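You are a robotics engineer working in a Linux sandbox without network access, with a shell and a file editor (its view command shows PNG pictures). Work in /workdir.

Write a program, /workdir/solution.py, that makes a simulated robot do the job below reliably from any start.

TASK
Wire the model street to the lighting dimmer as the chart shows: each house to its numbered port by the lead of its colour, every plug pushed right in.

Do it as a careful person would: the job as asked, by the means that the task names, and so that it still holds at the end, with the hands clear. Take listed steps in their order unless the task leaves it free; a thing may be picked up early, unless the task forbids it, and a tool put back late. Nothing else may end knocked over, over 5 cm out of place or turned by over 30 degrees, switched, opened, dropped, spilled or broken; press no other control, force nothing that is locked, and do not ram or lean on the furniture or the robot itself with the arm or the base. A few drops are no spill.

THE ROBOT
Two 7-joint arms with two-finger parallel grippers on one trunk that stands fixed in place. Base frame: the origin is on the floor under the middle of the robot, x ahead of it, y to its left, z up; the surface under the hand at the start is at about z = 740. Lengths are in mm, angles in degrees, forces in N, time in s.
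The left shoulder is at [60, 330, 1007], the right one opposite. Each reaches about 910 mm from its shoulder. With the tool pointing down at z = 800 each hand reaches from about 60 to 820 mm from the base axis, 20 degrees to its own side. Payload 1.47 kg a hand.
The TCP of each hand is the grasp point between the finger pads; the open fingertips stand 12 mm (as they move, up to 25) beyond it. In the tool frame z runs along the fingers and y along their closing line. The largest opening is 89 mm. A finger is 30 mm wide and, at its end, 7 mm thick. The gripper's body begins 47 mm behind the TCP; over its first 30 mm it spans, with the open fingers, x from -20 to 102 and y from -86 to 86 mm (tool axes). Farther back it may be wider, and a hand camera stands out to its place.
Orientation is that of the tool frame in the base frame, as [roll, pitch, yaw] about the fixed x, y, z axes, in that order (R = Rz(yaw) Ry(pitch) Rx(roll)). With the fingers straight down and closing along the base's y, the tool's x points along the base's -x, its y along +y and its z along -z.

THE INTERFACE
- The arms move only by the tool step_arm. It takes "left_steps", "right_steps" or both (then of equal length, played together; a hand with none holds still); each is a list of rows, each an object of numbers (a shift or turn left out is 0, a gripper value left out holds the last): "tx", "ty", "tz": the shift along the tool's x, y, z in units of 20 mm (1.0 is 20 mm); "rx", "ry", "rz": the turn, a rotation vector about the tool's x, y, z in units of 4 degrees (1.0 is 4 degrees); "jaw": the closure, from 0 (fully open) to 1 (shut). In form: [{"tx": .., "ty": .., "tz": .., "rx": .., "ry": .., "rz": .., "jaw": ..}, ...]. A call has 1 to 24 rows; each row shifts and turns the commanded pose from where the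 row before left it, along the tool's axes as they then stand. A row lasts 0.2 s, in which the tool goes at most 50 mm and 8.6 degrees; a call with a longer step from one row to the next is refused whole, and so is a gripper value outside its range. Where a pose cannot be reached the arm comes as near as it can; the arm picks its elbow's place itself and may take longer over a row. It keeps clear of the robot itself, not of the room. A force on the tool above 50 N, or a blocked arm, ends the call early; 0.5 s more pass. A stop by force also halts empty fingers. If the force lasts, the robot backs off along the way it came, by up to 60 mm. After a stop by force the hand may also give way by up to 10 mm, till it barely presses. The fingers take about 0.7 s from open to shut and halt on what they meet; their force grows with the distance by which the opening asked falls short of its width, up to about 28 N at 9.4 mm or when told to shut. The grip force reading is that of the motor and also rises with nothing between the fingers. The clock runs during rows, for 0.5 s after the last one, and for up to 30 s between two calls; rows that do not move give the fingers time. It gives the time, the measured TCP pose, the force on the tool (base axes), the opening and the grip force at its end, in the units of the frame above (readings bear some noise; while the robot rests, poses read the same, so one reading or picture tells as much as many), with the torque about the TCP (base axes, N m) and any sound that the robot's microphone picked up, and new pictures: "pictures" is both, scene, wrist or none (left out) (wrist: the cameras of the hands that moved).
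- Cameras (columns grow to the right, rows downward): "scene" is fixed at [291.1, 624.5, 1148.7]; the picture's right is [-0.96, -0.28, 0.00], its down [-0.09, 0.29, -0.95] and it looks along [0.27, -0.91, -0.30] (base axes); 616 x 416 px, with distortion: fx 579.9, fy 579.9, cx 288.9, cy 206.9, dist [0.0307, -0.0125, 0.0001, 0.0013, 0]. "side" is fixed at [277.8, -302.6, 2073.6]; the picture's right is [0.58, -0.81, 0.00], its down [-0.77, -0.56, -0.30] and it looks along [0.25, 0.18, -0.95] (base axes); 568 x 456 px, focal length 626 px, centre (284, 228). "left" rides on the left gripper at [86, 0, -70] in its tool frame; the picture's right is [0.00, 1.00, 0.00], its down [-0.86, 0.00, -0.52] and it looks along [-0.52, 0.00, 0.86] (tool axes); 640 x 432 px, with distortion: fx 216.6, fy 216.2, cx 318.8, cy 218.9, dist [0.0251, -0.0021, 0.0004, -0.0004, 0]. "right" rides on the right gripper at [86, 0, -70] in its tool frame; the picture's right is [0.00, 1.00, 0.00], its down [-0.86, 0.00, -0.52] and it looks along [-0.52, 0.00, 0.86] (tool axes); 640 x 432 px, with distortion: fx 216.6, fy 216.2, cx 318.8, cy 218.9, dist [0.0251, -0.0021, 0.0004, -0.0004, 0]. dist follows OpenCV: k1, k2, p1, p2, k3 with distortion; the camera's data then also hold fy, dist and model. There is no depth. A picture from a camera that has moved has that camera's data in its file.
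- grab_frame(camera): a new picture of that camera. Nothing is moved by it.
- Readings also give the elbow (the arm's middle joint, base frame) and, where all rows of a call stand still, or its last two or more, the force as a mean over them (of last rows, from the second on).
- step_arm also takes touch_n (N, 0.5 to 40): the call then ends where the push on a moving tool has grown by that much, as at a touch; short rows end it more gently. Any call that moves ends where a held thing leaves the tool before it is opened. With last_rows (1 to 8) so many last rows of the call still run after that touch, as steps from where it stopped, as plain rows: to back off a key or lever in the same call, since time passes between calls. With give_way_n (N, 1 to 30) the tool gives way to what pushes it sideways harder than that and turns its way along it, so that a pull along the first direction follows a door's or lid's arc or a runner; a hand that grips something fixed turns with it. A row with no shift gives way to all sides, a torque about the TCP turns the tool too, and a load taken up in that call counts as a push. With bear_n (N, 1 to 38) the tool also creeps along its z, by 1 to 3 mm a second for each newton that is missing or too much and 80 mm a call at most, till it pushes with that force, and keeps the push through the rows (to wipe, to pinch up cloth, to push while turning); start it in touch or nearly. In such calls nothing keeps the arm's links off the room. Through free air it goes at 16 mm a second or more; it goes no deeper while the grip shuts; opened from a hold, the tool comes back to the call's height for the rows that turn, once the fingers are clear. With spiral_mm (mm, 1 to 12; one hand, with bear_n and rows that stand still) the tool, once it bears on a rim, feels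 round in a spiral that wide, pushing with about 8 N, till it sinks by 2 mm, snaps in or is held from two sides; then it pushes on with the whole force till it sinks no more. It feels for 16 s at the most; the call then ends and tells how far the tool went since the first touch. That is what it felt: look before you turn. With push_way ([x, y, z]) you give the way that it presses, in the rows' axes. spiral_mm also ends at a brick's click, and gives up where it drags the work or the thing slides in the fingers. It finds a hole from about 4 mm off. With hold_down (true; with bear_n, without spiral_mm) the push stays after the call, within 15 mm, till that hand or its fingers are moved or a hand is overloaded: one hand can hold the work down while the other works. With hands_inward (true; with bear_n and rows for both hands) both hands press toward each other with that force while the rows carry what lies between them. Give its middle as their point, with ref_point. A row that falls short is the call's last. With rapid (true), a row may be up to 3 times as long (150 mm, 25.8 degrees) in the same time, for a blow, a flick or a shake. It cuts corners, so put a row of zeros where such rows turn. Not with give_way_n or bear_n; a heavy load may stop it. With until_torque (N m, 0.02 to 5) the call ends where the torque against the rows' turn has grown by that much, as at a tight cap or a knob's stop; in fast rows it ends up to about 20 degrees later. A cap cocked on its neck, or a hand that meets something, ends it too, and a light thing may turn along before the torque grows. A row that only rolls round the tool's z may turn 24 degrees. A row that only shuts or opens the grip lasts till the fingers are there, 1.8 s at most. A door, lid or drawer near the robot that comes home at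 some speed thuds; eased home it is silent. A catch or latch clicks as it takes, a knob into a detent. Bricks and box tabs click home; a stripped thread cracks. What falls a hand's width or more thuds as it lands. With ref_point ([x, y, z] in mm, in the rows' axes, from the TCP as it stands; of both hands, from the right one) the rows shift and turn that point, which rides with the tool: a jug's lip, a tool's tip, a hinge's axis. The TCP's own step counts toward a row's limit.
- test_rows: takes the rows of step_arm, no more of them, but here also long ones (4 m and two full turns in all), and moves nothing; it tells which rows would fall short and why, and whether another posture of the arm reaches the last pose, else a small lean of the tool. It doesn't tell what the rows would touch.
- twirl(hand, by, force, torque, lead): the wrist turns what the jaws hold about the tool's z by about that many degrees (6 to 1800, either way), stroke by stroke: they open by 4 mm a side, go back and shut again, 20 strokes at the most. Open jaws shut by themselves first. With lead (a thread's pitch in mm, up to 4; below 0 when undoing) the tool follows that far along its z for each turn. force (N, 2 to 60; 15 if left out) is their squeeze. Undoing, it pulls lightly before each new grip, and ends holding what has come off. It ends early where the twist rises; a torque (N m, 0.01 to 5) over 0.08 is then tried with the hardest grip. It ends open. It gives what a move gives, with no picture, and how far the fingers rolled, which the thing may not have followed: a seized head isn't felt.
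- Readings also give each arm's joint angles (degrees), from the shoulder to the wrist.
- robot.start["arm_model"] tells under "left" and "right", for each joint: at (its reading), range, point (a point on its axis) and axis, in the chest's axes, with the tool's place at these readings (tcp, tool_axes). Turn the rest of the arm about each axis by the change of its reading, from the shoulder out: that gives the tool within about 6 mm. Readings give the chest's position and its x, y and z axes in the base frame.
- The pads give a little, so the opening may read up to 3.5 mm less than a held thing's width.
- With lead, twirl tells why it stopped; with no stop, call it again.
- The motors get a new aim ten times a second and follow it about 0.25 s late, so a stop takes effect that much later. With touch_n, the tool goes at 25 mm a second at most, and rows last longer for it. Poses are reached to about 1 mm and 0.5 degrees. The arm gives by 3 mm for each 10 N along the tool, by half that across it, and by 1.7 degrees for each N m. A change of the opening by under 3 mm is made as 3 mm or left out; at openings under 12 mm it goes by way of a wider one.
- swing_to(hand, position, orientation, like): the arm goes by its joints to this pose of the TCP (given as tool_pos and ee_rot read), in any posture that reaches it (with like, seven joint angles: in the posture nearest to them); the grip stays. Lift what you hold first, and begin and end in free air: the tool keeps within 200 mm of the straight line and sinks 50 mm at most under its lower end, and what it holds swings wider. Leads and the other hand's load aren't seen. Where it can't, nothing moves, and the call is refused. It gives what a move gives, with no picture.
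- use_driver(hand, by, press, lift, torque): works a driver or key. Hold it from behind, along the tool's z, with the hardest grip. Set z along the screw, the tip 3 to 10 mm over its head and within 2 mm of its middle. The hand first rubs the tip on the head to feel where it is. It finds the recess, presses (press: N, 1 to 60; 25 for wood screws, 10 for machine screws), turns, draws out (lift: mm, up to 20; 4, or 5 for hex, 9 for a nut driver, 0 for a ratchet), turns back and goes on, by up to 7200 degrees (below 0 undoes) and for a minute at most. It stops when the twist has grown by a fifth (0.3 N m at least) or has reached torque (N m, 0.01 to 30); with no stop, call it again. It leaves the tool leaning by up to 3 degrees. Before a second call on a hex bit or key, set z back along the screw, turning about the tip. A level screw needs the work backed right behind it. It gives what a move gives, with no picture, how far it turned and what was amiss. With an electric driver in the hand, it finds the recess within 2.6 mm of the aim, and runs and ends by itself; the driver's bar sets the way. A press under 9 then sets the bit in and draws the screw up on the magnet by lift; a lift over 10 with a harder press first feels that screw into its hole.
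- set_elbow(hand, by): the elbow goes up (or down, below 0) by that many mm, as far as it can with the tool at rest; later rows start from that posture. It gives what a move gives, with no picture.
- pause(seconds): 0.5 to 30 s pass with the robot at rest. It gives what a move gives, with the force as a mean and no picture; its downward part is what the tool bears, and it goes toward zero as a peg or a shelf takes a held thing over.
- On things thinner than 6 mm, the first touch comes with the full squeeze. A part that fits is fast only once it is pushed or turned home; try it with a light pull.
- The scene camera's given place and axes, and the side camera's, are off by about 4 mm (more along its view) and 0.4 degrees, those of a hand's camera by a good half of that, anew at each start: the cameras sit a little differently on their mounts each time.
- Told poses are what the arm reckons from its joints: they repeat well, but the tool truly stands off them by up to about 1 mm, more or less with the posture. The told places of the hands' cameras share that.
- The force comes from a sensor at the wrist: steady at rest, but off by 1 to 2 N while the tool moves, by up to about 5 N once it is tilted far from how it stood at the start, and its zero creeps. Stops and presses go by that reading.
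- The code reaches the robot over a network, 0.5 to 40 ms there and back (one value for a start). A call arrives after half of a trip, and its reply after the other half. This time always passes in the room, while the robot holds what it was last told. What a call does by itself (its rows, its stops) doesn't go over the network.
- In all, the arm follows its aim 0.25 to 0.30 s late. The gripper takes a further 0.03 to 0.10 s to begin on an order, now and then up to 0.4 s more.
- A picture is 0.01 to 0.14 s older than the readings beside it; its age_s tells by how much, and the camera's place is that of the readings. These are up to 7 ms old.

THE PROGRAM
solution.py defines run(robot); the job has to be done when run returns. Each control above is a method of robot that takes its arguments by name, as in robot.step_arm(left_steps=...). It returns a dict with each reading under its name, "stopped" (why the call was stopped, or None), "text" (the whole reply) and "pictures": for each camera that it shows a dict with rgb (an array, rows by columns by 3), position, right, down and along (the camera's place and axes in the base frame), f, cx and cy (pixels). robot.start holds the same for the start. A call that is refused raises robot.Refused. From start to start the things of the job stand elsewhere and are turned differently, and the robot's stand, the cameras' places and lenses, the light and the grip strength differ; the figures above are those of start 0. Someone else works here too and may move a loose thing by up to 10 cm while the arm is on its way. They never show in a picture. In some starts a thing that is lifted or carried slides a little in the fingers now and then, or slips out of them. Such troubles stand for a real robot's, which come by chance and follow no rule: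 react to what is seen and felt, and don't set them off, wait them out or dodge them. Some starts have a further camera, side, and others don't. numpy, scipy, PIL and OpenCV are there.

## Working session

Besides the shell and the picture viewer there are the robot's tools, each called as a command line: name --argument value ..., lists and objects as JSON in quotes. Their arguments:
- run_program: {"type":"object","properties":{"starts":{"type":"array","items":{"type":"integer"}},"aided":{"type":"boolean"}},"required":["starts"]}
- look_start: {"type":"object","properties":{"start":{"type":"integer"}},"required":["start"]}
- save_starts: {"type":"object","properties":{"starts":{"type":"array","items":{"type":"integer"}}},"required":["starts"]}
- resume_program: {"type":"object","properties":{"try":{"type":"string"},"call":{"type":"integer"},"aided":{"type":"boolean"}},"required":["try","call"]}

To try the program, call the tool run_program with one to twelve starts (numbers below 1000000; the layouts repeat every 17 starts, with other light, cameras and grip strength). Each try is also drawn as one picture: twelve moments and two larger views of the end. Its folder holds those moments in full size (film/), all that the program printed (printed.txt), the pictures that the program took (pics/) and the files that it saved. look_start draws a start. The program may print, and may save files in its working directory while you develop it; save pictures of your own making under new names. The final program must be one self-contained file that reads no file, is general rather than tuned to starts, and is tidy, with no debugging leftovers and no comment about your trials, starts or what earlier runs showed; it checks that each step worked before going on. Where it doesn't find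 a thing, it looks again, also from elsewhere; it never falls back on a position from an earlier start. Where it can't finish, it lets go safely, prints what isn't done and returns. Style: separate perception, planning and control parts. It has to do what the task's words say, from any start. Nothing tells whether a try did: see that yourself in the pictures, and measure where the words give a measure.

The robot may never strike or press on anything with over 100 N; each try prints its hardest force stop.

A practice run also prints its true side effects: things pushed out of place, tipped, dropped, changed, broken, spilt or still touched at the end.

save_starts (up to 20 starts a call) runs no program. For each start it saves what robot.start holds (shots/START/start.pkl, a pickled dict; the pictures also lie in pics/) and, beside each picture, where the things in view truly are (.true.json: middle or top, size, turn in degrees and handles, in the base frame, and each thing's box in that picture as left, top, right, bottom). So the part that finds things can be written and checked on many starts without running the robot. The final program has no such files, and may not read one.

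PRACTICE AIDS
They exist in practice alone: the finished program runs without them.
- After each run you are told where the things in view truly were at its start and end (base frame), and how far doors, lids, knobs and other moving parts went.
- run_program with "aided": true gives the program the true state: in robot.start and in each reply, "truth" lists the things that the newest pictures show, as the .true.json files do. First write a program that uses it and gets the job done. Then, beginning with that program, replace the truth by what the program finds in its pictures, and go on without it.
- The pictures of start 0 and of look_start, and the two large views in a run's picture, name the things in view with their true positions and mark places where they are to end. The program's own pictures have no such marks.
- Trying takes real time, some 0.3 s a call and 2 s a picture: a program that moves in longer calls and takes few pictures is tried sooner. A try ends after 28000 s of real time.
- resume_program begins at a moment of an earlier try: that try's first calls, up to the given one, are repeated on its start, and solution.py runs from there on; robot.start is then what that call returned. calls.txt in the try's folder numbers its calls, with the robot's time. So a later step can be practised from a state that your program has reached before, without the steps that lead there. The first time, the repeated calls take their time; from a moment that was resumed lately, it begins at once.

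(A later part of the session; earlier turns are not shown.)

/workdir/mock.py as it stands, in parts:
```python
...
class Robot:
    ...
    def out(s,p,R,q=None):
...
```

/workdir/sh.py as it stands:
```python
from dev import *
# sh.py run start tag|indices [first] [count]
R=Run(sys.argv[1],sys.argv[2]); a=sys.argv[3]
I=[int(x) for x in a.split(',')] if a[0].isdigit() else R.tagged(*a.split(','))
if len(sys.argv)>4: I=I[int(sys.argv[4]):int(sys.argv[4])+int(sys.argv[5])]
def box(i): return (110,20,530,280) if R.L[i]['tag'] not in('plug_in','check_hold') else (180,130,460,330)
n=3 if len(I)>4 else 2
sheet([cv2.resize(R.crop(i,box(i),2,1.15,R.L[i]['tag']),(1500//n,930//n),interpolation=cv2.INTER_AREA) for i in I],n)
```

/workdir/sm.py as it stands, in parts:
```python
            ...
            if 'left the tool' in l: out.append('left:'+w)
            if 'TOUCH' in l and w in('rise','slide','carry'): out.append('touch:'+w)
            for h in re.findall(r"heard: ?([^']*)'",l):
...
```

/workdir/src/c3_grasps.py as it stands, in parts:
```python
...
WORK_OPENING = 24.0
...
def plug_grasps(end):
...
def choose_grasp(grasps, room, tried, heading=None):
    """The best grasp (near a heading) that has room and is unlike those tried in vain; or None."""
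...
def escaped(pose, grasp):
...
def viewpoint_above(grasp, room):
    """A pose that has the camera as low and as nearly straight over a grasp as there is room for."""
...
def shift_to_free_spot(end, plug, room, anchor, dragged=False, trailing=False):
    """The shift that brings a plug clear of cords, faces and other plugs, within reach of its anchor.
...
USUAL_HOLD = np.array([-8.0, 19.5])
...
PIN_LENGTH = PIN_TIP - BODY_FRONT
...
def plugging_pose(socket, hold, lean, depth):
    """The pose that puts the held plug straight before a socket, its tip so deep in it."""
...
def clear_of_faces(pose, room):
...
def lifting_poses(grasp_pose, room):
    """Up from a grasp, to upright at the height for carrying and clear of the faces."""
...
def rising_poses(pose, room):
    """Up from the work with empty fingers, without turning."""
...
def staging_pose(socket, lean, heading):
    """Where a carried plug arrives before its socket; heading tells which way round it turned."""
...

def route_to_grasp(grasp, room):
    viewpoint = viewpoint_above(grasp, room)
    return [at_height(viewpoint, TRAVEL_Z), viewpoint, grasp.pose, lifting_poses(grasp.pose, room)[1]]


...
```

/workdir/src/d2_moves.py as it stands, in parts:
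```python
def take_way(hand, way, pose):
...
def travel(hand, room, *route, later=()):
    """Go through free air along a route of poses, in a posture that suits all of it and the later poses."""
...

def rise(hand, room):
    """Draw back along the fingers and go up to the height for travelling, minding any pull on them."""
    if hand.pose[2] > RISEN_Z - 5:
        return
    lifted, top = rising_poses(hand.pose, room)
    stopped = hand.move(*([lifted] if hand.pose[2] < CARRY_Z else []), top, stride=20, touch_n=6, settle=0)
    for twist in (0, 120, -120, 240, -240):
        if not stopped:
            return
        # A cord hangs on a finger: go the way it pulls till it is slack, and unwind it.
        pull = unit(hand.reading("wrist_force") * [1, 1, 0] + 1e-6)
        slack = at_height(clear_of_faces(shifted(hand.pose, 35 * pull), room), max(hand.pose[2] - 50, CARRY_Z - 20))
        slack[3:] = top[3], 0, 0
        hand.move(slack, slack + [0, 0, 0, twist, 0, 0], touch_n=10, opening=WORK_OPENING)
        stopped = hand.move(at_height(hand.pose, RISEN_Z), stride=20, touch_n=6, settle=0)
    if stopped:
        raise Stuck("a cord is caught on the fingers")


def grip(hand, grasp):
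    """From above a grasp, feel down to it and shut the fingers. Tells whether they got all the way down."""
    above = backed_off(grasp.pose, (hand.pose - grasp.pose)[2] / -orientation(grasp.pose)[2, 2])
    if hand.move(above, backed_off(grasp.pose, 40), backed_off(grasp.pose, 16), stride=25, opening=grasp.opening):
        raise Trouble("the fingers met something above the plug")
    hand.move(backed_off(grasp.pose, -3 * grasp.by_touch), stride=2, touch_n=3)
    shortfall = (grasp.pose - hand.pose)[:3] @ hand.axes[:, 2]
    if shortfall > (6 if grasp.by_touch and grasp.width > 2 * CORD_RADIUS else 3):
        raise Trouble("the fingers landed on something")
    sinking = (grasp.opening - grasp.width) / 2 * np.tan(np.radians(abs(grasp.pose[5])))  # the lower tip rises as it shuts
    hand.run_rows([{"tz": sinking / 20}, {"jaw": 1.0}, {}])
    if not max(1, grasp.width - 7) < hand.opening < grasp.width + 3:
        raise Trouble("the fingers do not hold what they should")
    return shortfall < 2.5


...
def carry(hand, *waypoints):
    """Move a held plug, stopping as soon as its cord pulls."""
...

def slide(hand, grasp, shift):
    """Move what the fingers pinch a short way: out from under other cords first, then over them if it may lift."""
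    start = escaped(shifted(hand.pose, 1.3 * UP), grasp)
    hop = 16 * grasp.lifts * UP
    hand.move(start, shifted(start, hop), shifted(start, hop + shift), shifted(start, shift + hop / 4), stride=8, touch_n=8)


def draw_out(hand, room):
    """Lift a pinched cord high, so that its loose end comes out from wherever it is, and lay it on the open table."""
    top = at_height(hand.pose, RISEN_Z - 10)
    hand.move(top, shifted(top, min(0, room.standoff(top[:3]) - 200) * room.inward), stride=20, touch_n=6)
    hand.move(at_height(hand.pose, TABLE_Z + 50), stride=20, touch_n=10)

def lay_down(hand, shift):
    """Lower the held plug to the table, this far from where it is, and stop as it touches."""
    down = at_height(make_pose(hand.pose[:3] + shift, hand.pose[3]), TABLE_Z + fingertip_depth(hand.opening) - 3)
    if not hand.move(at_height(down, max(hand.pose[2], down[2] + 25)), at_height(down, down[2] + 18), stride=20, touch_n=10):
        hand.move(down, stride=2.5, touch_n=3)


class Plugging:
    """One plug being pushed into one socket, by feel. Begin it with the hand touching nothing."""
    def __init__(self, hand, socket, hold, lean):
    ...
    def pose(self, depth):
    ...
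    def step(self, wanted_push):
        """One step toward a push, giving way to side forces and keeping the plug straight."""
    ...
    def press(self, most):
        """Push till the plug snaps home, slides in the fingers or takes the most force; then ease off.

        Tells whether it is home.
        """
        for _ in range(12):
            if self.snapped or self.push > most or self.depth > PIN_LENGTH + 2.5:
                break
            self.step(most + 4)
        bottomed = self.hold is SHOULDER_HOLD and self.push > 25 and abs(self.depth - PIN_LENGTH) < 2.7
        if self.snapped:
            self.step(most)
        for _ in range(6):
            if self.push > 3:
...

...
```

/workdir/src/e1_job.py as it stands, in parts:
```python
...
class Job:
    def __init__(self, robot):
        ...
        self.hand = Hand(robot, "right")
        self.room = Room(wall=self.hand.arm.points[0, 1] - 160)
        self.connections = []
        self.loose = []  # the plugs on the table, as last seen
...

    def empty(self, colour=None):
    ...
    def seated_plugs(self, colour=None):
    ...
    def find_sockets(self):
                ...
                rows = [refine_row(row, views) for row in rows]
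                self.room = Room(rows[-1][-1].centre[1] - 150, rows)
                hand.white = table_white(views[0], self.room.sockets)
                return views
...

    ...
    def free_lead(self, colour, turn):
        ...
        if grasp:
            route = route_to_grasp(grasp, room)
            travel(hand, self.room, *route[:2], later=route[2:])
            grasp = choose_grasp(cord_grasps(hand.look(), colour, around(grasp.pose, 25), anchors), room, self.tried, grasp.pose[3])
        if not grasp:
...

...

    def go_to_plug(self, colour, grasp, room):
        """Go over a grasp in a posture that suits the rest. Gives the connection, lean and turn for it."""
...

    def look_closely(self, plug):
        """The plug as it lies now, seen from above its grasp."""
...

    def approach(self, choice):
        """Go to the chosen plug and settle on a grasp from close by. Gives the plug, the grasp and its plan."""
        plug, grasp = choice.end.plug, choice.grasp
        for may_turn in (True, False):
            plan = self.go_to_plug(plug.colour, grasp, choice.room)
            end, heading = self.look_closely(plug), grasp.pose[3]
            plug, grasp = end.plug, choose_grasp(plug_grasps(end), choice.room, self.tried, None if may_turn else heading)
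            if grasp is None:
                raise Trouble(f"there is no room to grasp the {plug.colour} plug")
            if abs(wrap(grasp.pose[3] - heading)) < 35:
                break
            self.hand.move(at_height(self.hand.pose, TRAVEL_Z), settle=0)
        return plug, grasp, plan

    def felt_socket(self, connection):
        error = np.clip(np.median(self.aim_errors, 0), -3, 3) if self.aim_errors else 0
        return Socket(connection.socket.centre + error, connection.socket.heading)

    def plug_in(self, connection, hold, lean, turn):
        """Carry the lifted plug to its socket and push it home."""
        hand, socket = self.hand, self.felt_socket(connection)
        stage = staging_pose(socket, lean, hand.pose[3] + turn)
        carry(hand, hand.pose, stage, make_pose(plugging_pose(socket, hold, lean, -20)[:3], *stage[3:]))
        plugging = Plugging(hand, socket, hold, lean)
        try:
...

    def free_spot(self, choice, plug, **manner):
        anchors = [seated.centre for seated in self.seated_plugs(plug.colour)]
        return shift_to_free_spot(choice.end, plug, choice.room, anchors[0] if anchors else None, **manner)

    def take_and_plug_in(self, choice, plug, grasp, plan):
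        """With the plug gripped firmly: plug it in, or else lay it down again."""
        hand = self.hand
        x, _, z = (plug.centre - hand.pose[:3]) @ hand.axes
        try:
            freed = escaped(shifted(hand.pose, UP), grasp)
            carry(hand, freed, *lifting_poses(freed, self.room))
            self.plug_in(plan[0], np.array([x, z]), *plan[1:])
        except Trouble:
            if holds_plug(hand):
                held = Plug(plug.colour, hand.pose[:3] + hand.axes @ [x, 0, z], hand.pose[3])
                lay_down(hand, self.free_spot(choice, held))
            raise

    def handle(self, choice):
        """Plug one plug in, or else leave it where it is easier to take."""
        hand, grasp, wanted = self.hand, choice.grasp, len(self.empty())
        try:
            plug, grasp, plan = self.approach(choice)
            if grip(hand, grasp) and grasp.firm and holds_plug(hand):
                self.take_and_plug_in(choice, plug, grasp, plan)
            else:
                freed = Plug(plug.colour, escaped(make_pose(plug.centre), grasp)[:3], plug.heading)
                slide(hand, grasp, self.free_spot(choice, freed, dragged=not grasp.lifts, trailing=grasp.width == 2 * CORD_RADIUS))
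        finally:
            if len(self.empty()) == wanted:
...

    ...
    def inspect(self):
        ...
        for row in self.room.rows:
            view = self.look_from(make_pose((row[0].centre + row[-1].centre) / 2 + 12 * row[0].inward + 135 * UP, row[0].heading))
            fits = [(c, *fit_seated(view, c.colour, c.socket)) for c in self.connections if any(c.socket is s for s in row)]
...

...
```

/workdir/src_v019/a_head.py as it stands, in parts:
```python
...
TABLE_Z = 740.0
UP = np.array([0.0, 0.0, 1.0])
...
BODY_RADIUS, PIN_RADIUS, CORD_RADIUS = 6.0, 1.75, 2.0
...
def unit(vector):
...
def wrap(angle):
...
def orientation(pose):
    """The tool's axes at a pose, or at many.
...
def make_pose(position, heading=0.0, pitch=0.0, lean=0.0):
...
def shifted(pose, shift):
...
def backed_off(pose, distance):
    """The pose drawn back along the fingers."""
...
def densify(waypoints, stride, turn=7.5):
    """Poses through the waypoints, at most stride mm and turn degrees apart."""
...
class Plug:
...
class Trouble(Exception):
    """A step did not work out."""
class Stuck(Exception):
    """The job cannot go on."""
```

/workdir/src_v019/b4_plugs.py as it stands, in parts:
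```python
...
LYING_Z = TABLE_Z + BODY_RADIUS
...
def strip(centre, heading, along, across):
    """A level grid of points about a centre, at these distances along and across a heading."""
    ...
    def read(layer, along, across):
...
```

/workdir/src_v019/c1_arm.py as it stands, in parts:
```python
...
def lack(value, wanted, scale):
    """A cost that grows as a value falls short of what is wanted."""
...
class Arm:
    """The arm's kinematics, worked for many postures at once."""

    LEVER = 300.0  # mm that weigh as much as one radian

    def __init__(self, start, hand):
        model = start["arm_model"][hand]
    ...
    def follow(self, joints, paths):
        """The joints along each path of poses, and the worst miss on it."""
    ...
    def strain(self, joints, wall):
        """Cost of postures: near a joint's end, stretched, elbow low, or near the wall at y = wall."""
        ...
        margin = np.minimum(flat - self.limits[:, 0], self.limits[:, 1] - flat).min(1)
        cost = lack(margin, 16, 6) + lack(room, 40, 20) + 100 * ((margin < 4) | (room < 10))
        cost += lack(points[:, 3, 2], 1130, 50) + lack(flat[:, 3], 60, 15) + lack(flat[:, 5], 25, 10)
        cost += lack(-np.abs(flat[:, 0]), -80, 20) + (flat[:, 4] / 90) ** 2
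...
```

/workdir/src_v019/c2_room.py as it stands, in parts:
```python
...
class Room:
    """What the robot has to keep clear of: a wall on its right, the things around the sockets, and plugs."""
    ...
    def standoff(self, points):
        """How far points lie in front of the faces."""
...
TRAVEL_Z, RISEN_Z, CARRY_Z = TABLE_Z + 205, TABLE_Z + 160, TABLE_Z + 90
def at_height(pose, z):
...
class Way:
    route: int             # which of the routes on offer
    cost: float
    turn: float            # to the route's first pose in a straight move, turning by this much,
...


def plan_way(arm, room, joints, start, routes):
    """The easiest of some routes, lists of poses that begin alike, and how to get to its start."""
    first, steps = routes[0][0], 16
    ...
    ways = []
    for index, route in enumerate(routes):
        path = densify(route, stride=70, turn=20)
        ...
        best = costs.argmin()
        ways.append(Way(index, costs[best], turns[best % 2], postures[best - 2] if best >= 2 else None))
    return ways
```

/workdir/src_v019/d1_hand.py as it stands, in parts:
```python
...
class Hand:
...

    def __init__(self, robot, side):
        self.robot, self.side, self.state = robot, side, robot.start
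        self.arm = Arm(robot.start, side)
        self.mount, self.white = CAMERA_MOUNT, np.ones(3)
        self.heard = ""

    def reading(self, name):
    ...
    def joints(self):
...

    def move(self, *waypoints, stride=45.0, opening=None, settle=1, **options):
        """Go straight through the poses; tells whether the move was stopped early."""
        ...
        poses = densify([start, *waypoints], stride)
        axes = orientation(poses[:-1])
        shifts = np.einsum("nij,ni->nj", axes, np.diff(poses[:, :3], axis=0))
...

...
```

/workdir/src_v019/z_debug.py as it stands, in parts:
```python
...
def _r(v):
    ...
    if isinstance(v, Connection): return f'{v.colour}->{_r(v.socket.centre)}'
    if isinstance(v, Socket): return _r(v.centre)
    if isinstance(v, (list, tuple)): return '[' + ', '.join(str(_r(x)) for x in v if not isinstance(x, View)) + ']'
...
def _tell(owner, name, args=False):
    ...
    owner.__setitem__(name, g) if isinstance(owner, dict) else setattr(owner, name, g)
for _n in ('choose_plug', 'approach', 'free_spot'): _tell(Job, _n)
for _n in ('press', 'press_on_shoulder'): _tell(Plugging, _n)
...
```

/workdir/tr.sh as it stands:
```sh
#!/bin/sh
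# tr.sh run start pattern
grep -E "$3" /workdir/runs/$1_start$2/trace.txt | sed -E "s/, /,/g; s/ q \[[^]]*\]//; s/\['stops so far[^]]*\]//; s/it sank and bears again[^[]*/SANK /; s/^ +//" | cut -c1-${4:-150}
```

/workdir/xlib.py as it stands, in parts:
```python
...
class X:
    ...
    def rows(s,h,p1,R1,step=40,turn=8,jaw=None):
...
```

```bash
cd /workdir && cp -r src src_v022 && python3 - <<'E'
def edit(p,*pairs):
    s=open(p).read()
    for a,b in pairs:
        if isinstance(a,tuple):
            i=s.index(a[0]); j=s.index(a[1],i) if a[1] else len(s); s=s[:i]+b+s[j:]
        else:
            assert s.count(a)==1,(p,a,s.count(a)); s=s.replace(a,b)
    open(p,'w').write(s)

edit('src/c1_arm.py',
('''    LEVER = 300.0  # mm that weigh as much as one radian
''','''    LEVER = 300.0  # mm that weigh as much as one radian
    TIGHT, UNSAFE = 100.0, 1000.0  # strains of postures that leave little room, and none
'''),
("cost = lack(margin, 16, 6) + lack(room, 40, 20) + 100 * ((margin < 4) | (room < 10))\n",
 "cost = self.TIGHT * ((margin < 4) | (room < 10)) + self.UNSAFE * ((margin < 1) | (room < -5))\n        cost += lack(margin, 16, 6) + lack(room, 40, 20)\n"))

edit('src/c3_grasps.py',
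(("def route_to_grasp(",None),'''def sliding_poses(pose, grasp, shift):
    """A short way for what the fingers pinch: out from under other cords first, then over them if it may lift."""
    start = escaped(shifted(pose, 1.3 * UP), grasp)
    hop = 16 * grasp.lifts * UP
    return [start, shifted(start, hop), shifted(start, hop + shift), shifted(start, shift + hop / 4)]


def drawing_poses(pose, room):
    """High up with a pinched cord, so that its loose end comes out from wherever it is, and over the open table."""
    top = at_height(pose, RISEN_Z - 10)
    return [top, shifted(top, min(0, room.standoff(top[:3]) - 200) * room.inward)]


@dataclass
class Plan:
    """The hand's route from a grasp till it is up again; for plugging in, also where and how."""
    route: list
    cost: float = 0.0
    socket: Socket = None
    lean: float = 0.0
    turn: float = 0.0


def sliding_plan(grasp, shift, room):
    poses = sliding_poses(grasp.pose, grasp, shift)
    return Plan([grasp.pose, *poses, *rising_poses(poses[-1], room)])


def plugging_plans(grasp, socket, room):
    """Each way of bringing a grasped plug to a socket.

    Plugs that still lie close under the socket would be harder to get at afterwards, which counts against it.
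    """
    in_the_way = sum(lack(np.linalg.norm((plug.centre - socket.centre + 20 * socket.inward)[:2]), 110, 45)
                     for plug in room.plugs if plug.centre[2] <= LYING_Z)
    short, lifted = wrap(socket.heading - grasp.pose[3]), lifting_poses(escaped(grasp.pose, grasp), room)[1]
    for lean, turn in itertools.product((0, 10, -10, -20), (short, short - np.copysign(360, short))):
        stage = staging_pose(socket, lean, grasp.pose[3] + turn)
        home = make_pose(plugging_pose(socket, USUAL_HOLD, lean, PIN_LENGTH + 10)[:3], *stage[3:])
        cost = in_the_way + np.linalg.norm((stage - grasp.pose)[:3]) / 200 + (turn / 180) ** 2 + abs(lean) / 15
        yield Plan([grasp.pose, lifted, stage, home, *rising_poses(home, room)], cost, socket, lean, turn)
'''))

edit('src/d1_hand.py',
('''    def __init__(self, robot, side):
        self.robot, self.side, self.state = robot, side, robot.start
''','''    def __init__(self, robot, side):
        self.robot, self.side, self.state = robot, side, robot.start
        self.wall = -np.inf  # the y that the arm has to stay left of
'''),
(("    def move(self","        axes = orientation(poses[:-1])"),'''    def path(self, waypoints, stride, turn=7.5):
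        """Poses from where the hand is through the waypoints."""
        start = self.pose
        start[3] = waypoints[0][3] + wrap(start[3] - waypoints[0][3])
        return densify([start, *waypoints], stride, turn)

    def strain_on(self, waypoints):
        """By how much the arm's strain would grow on a straight way through the poses."""
        track, miss = self.arm.follow(self.joints[None], self.path(waypoints, 45, 20)[None])
        strains = self.arm.strain(track[0], self.wall)
        return strains.max() - Arm.UNSAFE * (strains[0] >= Arm.UNSAFE) + min(miss[0] / 4, 15) ** 2

    def move(self, *waypoints, stride=45.0, opening=None, settle=1, **options):
        """Go straight through the poses; tells whether the move was stopped early."""
        if self.strain_on(waypoints) >= Arm.UNSAFE:
            raise Trouble("the arm has no room for this move")
        poses = self.path(waypoints, stride)
'''))

edit('src/d2_moves.py',
(("def rise(hand","def grip("),'''def rise(hand, room):
    """Draw back along the fingers and go up to the height for travelling, minding any pull on them."""
    def go_up(*first):
        """Straight up, unless turning or going aside on the way is much easier on the arm."""
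        top = rising_poses(hand.pose, room)[1]
        changes = np.array([(0, aside, 0, turn, 0, 0) for aside in (0, 70) for turn in (0, 30, -30, 60, -60)])
        costs = [hand.strain_on([*first, top + change]) + 3 * change.any() + np.abs(change).sum() / 30 for change in changes]
        return not hand.move(*first, top + changes[np.argmin(costs)], stride=20, touch_n=6, settle=0)

    if hand.pose[2] > RISEN_Z - 5 or go_up(*[backed_off(hand.pose, 40)] * int(hand.pose[2] < CARRY_Z)):
        return
    for twist in (0, 120, -120, -120, 120, 120):
        # A cord hangs on a finger: go the way it pulls till it is slack, and unwind it.
        pull = unit(hand.reading("wrist_force") * [1, 1, 0] + 1e-6)
        slack = make_pose(hand.pose[:3] + 35 * pull, hand.pose[3])
        slack = at_height(clear_of_faces(slack, room), max(slack[2] - 50, CARRY_Z - 20))
        unwinding = [slack, slack + [0, 0, 0, twist, 0, 0]]
        if hand.strain_on(unwinding) < Arm.TIGHT:
            hand.move(*unwinding, touch_n=10, opening=WORK_OPENING)
            if go_up():
                return
    raise Stuck("a cord is caught on the fingers")


'''),
(("def slide(","def lay_down("),'''def slide(hand, grasp, shift):
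    hand.move(*sliding_poses(hand.pose, grasp, shift), stride=8, touch_n=8)


def draw_out(hand, room):
    """Pull a lead out by its pinched cord, as far as it comes freely, and lower it again."""
    hand.move(*drawing_poses(hand.pose, room), stride=20, touch_n=6)
    hand.move(at_height(hand.pose, TABLE_Z + 50), stride=20, touch_n=10)


'''),
('''        if self.snapped:
            self.step(most)
''','''        for _ in range(5):
            if self.snapped and self.push < 15:
                self.step(most)
'''),
('''        """Push till the plug snaps home, slides in the fingers or takes the most force; then ease off.

        Tells whether it is home.''','''        """Push till the plug snaps in, slides in the fingers or takes the most force; then ease off.

        After the snap it is pushed on firmly against its stop. Tells whether it is home.'''))

edit('src/e1_job.py',
("        self.room = Room(wall=self.hand.arm.points[0, 1] - 160)\n","        self.hand.wall = self.hand.arm.points[0, 1] - 160\n        self.room = Room(self.hand.wall)\n"),
("                self.room = Room(rows[-1][-1].centre[1] - 150, rows)\n","                hand.wall = rows[-1][-1].centre[1] - 150\n                self.room = Room(hand.wall, rows)\n"),
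('''            route = route_to_grasp(grasp, room)
            travel(hand, self.room, *route[:2], later=route[2:])
''','''            self.go_above(grasp, [Plan([grasp.pose, *drawing_poses(grasp.pose, room)])], room)
'''),
(("    def go_to_plug(","    def look_closely("),'''    def free_spot(self, choice, plug, **manner):
        anchors = [seated.centre for seated in self.seated_plugs(plug.colour)]
        return shift_to_free_spot(choice.end, plug, choice.room, anchors[0] if anchors else None, **manner)

    def sliding_shift(self, choice, plug, grasp):
        freed = Plug(plug.colour, escaped(make_pose(plug.centre), grasp)[:3], plug.heading)
        return self.free_spot(choice, freed, dragged=not grasp.lifts, trailing=grasp.width == 2 * CORD_RADIUS)

    def plans(self, choice, plug, grasp):
        if grasp.firm:
            return [plan for c in self.empty(plug.colour) for plan in plugging_plans(grasp, c.socket, choice.room)]
        return [sliding_plan(grasp, self.sliding_shift(choice, plug, grasp), choice.room)]

    def go_above(self, grasp, plans, room):
        """Go to see a grasp from close by, in a posture that suits the easiest of the plans. Gives its cost."""
        hand, viewpoint = self.hand, viewpoint_above(grasp, room)
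        high = at_height(viewpoint, TRAVEL_Z)
        ways = plan_way(hand.arm, self.room, hand.joints, hand.pose, [[high, viewpoint, *plan.route] for plan in plans])
        costs = [way.cost + plan.cost for way, plan in zip(ways, plans)]
        take_way(hand, ways[np.argmin(costs)], high)
        if hand.move(viewpoint, settle=2):
            raise Trouble("the arm met something on its way")
        return min(costs)

'''),
(("    def approach(","    def felt_socket("),'''    def approach(self, choice):
        """Go to the chosen plug and settle on a grasp from close by. Gives the plug, the grasp and a plan.

        If that grasp needs the hand turned or the arm in another posture, go at it a second time.
        """
        hand, plug, grasp = self.hand, choice.end.plug, choice.grasp
        plans = self.plans(choice, plug, grasp)
        for again in (False, True):
            expected, heading = self.go_above(grasp, plans, choice.room), grasp.pose[3]
            end = self.look_closely(plug)
            plug, grasp = end.plug, choose_grasp(plug_grasps(end), choice.room, self.tried, heading if again else None)
            if grasp is None:
                raise Trouble(f"there is no room to grasp the {plug.colour} plug")
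            plans = self.plans(choice, plug, grasp)
            costs = [hand.strain_on(plan.route) + plan.cost for plan in plans]
            if abs(wrap(grasp.pose[3] - heading)) < 35 and min(costs) < (Arm.UNSAFE if again else expected + 6):
                return plug, grasp, plans[np.argmin(costs)]
            rise(hand, self.room)
        raise Trouble(f"the arm has no room to move the {plug.colour} plug")

'''),
(("    def plug_in(","        plugging = Plugging("),'''    def plug_in(self, plan, hold):
        """Carry the lifted plug to its socket and push it home."""
        connection = next(c for c in self.connections if c.socket is plan.socket)
        hand, socket, lean = self.hand, self.felt_socket(connection), plan.lean
        stage = staging_pose(socket, lean, hand.pose[3] + plan.turn)
        carry(hand, hand.pose, stage, make_pose(plugging_pose(socket, hold, lean, -20)[:3], *stage[3:]))
'''),
('''    def free_spot(self, choice, plug, **manner):
        anchors = [seated.centre for seated in self.seated_plugs(plug.colour)]
        return shift_to_free_spot(choice.end, plug, choice.room, anchors[0] if anchors else None, **manner)

    def take_and''','''    def take_and'''),
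("self.plug_in(plan[0], np.array([x, z]), *plan[1:])","self.plug_in(plan, np.array([x, z]))"),
('''                freed = Plug(plug.colour, escaped(make_pose(plug.centre), grasp)[:3], plug.heading)
                slide(hand, grasp, self.free_spot(choice, freed, dragged=not grasp.lifts, trailing=grasp.width == 2 * CORD_RADIUS))
''','''                slide(hand, grasp, self.sliding_shift(choice, plug, grasp))
'''),
("+ 12 * row[0].inward + 135 * UP, row[0].heading))","+ 12 * row[0].inward + 135 * UP, row[0].heading - 15))"))
edit('src/c2_room.py',
("    route: int             # which of the routes on offer\n",""),
('"""The easiest of some routes, lists of poses that begin alike, and how to get to its start."""','"""For each of some routes, lists of poses that begin alike, the best way to get to its start."""'),
("    for index, route in enumerate(routes):","    for route in routes:"),
("Way(index, costs[best]","Way(costs[best]"))
edit('src/z_debug.py',
("for _n in ('choose_plug', 'approach', 'free_spot'): _tell(Job, _n)","for _n in ('choose_plug', 'approach', 'go_above'): _tell(Job, _n)\nfor _n in ('slide', 'lay_down'): _tell(globals(), _n, True)"),
("    if isinstance(v, Socket)","    if isinstance(v, Plan): return f'[to->{_r(v.socket.centre)}, {v.lean}, {_r(v.turn)}]' if v.socket else '[to->[0, 0, 0], 0, 0]'\n    if isinstance(v, Room): return ''\n    if isinstance(v, Socket)"))
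edit('sm.py',
("""elif l.startswith('# free_spot'): out.append(re.sub(r' |, 0\\]','',l[12:].strip().replace(', 0]',']')))""",
 """elif l.startswith('# slide'): out.append(re.search(r'\\[(-?\\d+, -?\\d+), 0\\]\\]',l)[1].replace(' ',''))
        elif l.startswith('# lay_down'): out.append('laid')
        elif l.startswith('# draw_out'): out.append('DRAW')
        elif l.startswith('# go_above'): out.append('^'+(f'{float(l.split()[2]):.0f}' if float(l.split()[2])>12 else ''))"""))
E
sed -i 's/job.room=Room(j\[.wall.\],rows);/job.room=Room(j["wall"],rows); job.hand.wall=j["wall"];/' res.sh; ./mk.sh; cat mock.py; python3 mock.py 013 10 5 6 2>&1 | tail -30 | cut -c1-200
```

```text
# smoke test: kinematic mock robot, pictures warped from a logged survey
import sys,os,pickle,numpy as np,cv2
from scipy.spatial.transform import Rotation as Ro
run,st=sys.argv[1:3]; base=int(sys.argv[3]) if len(sys.argv)>3 else 5
L=pickle.load(open(f'/workdir/runs/{run}_start{st}/log.pkl','rb')); S=pickle.load(open(f'/workdir/shots/{int(st)%17}/start.pkl','rb'))
os.makedirs('/tmp/mock',exist_ok=True); os.chdir('/tmp/mock'); G={}; exec(open('/workdir/solution.py').read(),G)
G['MOST_ROUNDS']=int(sys.argv[4]) if len(sys.argv)>4 else 11
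class Robot:
    class Refused(Exception): pass
    def __init__(s): s.start=S; s.s=dict(S,text='',stopped=None); s.n=0; s.arm=G['Arm'](S,'right'); s.push=0
    def out(s,p,R,q=None):
        q=np.array(s.s['right_joint angles']) if q is None else np.array(q)
        for pose in np.linspace(G['pose_from_axes'](p,R),G['pose_from_axes'](p,R),2): q=s.arm.converge(q[None],pose[None],6)[0][0]
        s.s=dict(s.s,right_tool_pos=list(p),right_ee_rot=list(Ro.from_matrix(R).as_euler('xyz',degrees=True))); s.s['right_joint angles']=list(q); return s.s
    def step_arm(s,right_steps=None,left_steps=None,**k):
        s.s=dict(s.s,stopped=None,heard='snap' if 'ref_point' in k else '',time_s=s.s['time_s']+1)
        if right_steps is None: return s.s
        p=np.array(s.s['right_tool_pos']); R=Ro.from_euler('xyz',s.s['right_ee_rot'],degrees=True).as_matrix(); assert 0<len(right_steps)<=24
        for r in right_steps:
            t=20*np.array([r.get(a,0) for a in('tx','ty','tz')]); w=4*np.array([r.get(a,0) for a in('rx','ry','rz')]); assert np.linalg.norm(t)<=50 and np.linalg.norm(w)<=8.6,r
            p=p+R@t; R=R@Ro.from_rotvec(w,degrees=True).as_matrix()
            if 'jaw' in r: assert 0<=r['jaw']<=1; s.s['right_opening']=max(88.7*(1-r['jaw']),12 if r['jaw']==1 else 0)
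            if p[2]<765.2: p[2]=765.2
            s.out(p,R)
        return s.s
    def swing_to(s,hand,position,orientation,like): return s.out(np.array(position),Ro.from_euler('xyz',orientation,degrees=True).as_matrix(),like)
    def grab_frame(s,camera):
        s.n+=1
        if s.n<=5: return dict(pictures={camera:L[s.n-1]})
        l=L[base]; p=np.array(s.s['right_tool_pos']); R=Ro.from_euler('xyz',s.s['right_ee_rot'],degrees=True).as_matrix()
        A=R@l['tool'].T@np.array([l['right'],l['down'],l['along']]).T; u,v=np.meshgrid(np.arange(640),np.arange(432))
        x,y=(u-l['cx'])/l['f'],(v-l['cy'])/l['f']; k=1-l['dist'][0]*(x*x+y*y); d=np.dstack([x*k,y*k,1+0*x])@A.T; c=p+R@[85.5,0,-70]
        P=c+d*np.clip((746-c[2])/np.minimum(d[...,2:],-1e-3),0,3000); V=G['View'](l,l['tcp'],l['tool'],l['opening'],G['CAMERA_MOUNT'])
        return dict(pictures={camera:dict(l,rgb=V.sample(V.rgb,P,100).astype(np.uint8),right=A[:,0],down=A[:,1],along=A[:,2])})
G['run'](Robot())
Trying again: the fingers do not hold what they should.
Not done: the red lead's plug in its house.
Not done: the red lead's plug in its port.
Not done: the yellow lead's plug in its port.
```

```bash
cd /workdir && python3 - <<'E'
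p='src/d1_hand.py'; s=open(p).read()
s=s.replace('''"""By how much the arm's strain would grow on a straight way through the poses."""''','''"""The arm's worst strain on a straight way through the poses; it may always leave an unsafe posture."""''')
open(p,'w').write(s)
p='src/d2_moves.py'; s=open(p).read()
s=s.replace("hand.strain_on(unwinding) < Arm.TIGHT","hand.strain_on(unwinding) < Arm.UNSAFE")
open(p,'w').write(s)
E
./mk.sh; python3 mock.py 013 10 5 6 > /dev/null; grep -v "step\|pic" /tmp/mock/trace.txt | sed -E "s/, /,/g; s/F \[.*op [0-9.]+//" | cut -c1-150 | sed -n 12,60p; tail -1 /tmp/mock/trace.txt
```

```text
   . go_above 8.0 [519.9,-138.2,839.4,-106.7,-0.0,0.0]  q [54,18,-33,120,13,45,-60]  
# go_above 3.41
# approach [green[537.1,-84.7,746.0] h-107 q1.03,G[531.8,-74.8,767.8,-106.8,0.0,20.0] o18 w12 touch firm e0 c3.5,[to->[569.1,-55.6,774.1],0,106.52]]
   . grip 9.0 [526.6,-73.2,782.9,-106.8,-0.0,20.0]  q [67,27,-34,127,-3,18,-33]  
   . grip 10.0 [532.8,-75.1,765.2,-106.8,0.0,20.0]  q [64,30,-32,126,-2,16,-34]  
   . grip 11.0 [533.2,-75.2,765.2,-106.8,0.0,20.0]  q [64,30,-32,126,-2,16,-34]  
# grip True
   . carry 12.0 [502.6,-71.2,830.0,-106.8,0.0,0.0]  q [54,20,-25,117,12,45,-51]  
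   . carry 13.0 [516.1,-55.3,794.4,-0.3,-0.0,0.0]  q [39,26,-8,114,5,41,-152]  
   . find_hole 14.0 [546.1,-55.5,794.4,-0.3,-0.0,0.0]  q [37,30,-8,107,6,44,-154]  
# press True
   . handle 21.0 [561.1,-55.5,799.6,-0.3,-0.0,0.0]  q [36,31,-8,103,6,46,-155]  
   . go_up 22.0 [502.6,-55.4,900.0,-0.3,-0.0,0.0]  q [40,14,-9,111,3,55,-150]  
   . travel 23.0 [440.7,-140.7,950.0,0.0,-0.0,-0.0]  q [38,-7,-11,128,-2,59,-152]  
# choose_plug [green[536.1,-82.5,746.0] h-107 q0.93,G[527.6,-83.1,767.8,-106.7,0.0,20.0] o18 w12 touch loose e0 c8.7]
   . go_above 24.0 [516.8,-148.8,945.0,-106.7,-0.0,0.0]  q [34,5,-13,114,1,60,-53]  
   . go_above 25.0 [516.8,-148.8,839.4,-106.7,-0.0,0.0]  q [34,14,-12,122,4,44,-55]  
# go_above 2.1
# approach [green[537.0,-85.2,746.0] h-107 q1.03,G[531.7,-75.3,767.8,-106.7,0.0,20.0] o18 w12 touch firm e0 c4.5,[to->[567.9,-345.2,775.1],-20,106.72]
   . grip 26.0 [526.5,-73.7,782.9,-106.7,-0.0,20.0]  q [48,24,-17,126,-24,20,-18]  
   . grip 27.0 [532.7,-75.6,765.2,-106.7,-0.0,20.0]  q [48,27,-17,125,-24,18,-18]  
   . grip 28.0 [533.0,-75.7,765.2,-106.7,-0.0,20.0]  q [48,27,-17,125,-24,18,-18]  
# grip True
   . carry 29.0 [502.6,-71.7,830.0,-106.7,-0.0,0.0]  q [34,18,-4,118,2,44,-44]  
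   . carry 30.0 [517.8,-338.4,797.2,0.1,-0.0,-20.0]  q [13,16,-7,129,-28,41,-152]  
   . find_hole 31.0 [547.8,-338.4,797.2,0.1,-0.0,-20.0]  q [12,20,-7,122,-26,43,-154]  
# press True
   . handle 38.0 [562.8,-338.4,802.4,0.1,-0.0,-20.0]  q [12,22,-6,118,-25,45,-155]  
   . go_up 39.0 [502.8,-324.6,900.0,0.1,-0.0,-20.0]  q [14,2,-5,127,-24,57,-157]  
   . travel 40.0 [440.7,-140.7,950.0,0.0,-0.0,-0.0]  q [23,-7,3,128,1,59,-154]  
# choose_plug [yellow[554.0,-168.4,746.0] h82 q0.95,G[538.9,-168.5,771.5,-7.6,12.0,0.0] o33 w26 touch loose e0 c11.2]
   . go_above 41.0 [587.6,-174.9,945.0,-7.6,-0.0,0.0]  q [18,16,-1,100,0,64,-156]  
   . go_above 42.0 [587.6,-174.9,927.2,-7.6,-0.0,0.0]  q [18,17,-1,102,1,61,-156]  
# go_above 0.65
# approach [yellow[556.1,-170.1,746.0] h83 q0.94,G[541.0,-170.2,771.5,-7.3,12.0,0.0] o33 w26 touch loose e0 c12.5,[to->[0,0,0],0,0]]
   . grip 43.0 [537.7,-169.7,787.1,-7.3,12.0,-0.0]  q [21,18,-2,131,-13,21,-141]  
   . grip 44.0 [541.6,-170.3,768.6,-7.3,12.0,-0.0]  q [21,21,-3,130,-14,18,-141]  
   . grip 45.0 [541.6,-170.3,768.6,-7.3,12.0,-0.0]  q [21,21,-3,130,-14,18,-141]  
   . handle 46.0 [541.6,-170.3,768.6,-7.3,12.0,-0.0]  q [21,21,-3,130,-14,18,-141]  
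>> Trying again: the fingers do not hold what they should.
   . go_up 47.0 [502.7,-169.1,900.0,-7.3,12.0,-0.0]  q [22,-1,0,134,-10,38,-144]  
   . travel 48.0 [440.7,-140.7,950.0,-0.0,-0.0,0.0]  q [25,-7,2,128,0,59,-154]  
# choose_plug [blue[514.6,-227.1,746.0] h87 q1.01,G[510.6,-234.9,766.8,87.0,0.0,-10.0] o24 w12 touch firm e0 c0.7]
   SWING go_above 48.0 [518.3,-169.2,945.0,87.0,-0.0,0.0]  q [90,15,-76,115,17,62,100]  
   . go_above 49.0 [518.3,-169.2,837.3,87.0,-0.0,0.0]  q [77,26,-61,122,31,49,90]  
# go_above 3.87
# approach [blue[513.8,-228.8,746.0] h86 q1.02,G[509.6,-236.5,766.8,86.4,0.0,-10.0] o24 w12 touch firm e0 c0.9,[to->[567.8,-295.8,775.1],0,-86.39]]
   . grip 50.0 [506.9,-236.4,782.5,86.4,0.0,-10.0]  q [70,22,-53,138,38,23,79]  
   . grip 51.0 [510.2,-236.6,765.2,86.4,-0.0,-10.0]  q [65,25,-48,137,42,21,76]  
cpu 26.3
```

```bash
cd /workdir && sed -i "s/w in('rise','slide','carry')/w in('rise','go_up','slide','carry')/" sm.py; ./tr.sh 022 44 "." 230 | grep -B22 "did not find" | head -12; python3 sh.py 022 44 32,33,34,35
```

```text
. rise 505.4 [373.1,-301.3,900.0,-15.1,0.4,0.3] F [0,0,0] g 0.0 op 24.4  
. travel 507.4 [442.6,-139.8,949.3,-0.1,-0.1,-0.1] F [0,0,0] g 0.0 op 24.4  
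pic 32 survey
# choose_plug [blue[500.5,-236.1,746.0] h41 q0.73,G[490.7,-244.6,764.9,41.0,0.0,0.0] o24 w12 touch firm e-24 c0.7]
SWING go_to_plug 514.7 [540.5,-201.6,945.6,41.1,-0.0,-0.0] F [0,0,0] g 0.1 op 24.4  
. go_to_plug 516.0 [540.4,-201.2,859.6,41.1,-0.0,-0.0] F [0,0,0] g 0.1 op 24.4  
pic 33 look_closely
# approach [blue[501.8,-236.6,746.0] h42 q0.64,G[492.2,-245.4,764.9,42.3,0.0,0.0] o24 w12 touch firm e-27 c0.7,[blue->[569.3,-296.2,772.2],0,-40.98]]
. grip 518.4 [492.0,-245.5,780.5,42.1,-0.2,0.1] F [0,0,0] g 0.1 op 24.4  
. grip 520.9 [492.1,-245.4,765.4,42.1,0.2,-0.0] F [0,0,0] g 0.2 op 24.4 TOUCH 
. grip 522.4 [492.0,-245.4,765.4,42.1,0.3,-0.0] F [0,0,0] g 28.0 op 12.4  
# grip True
```

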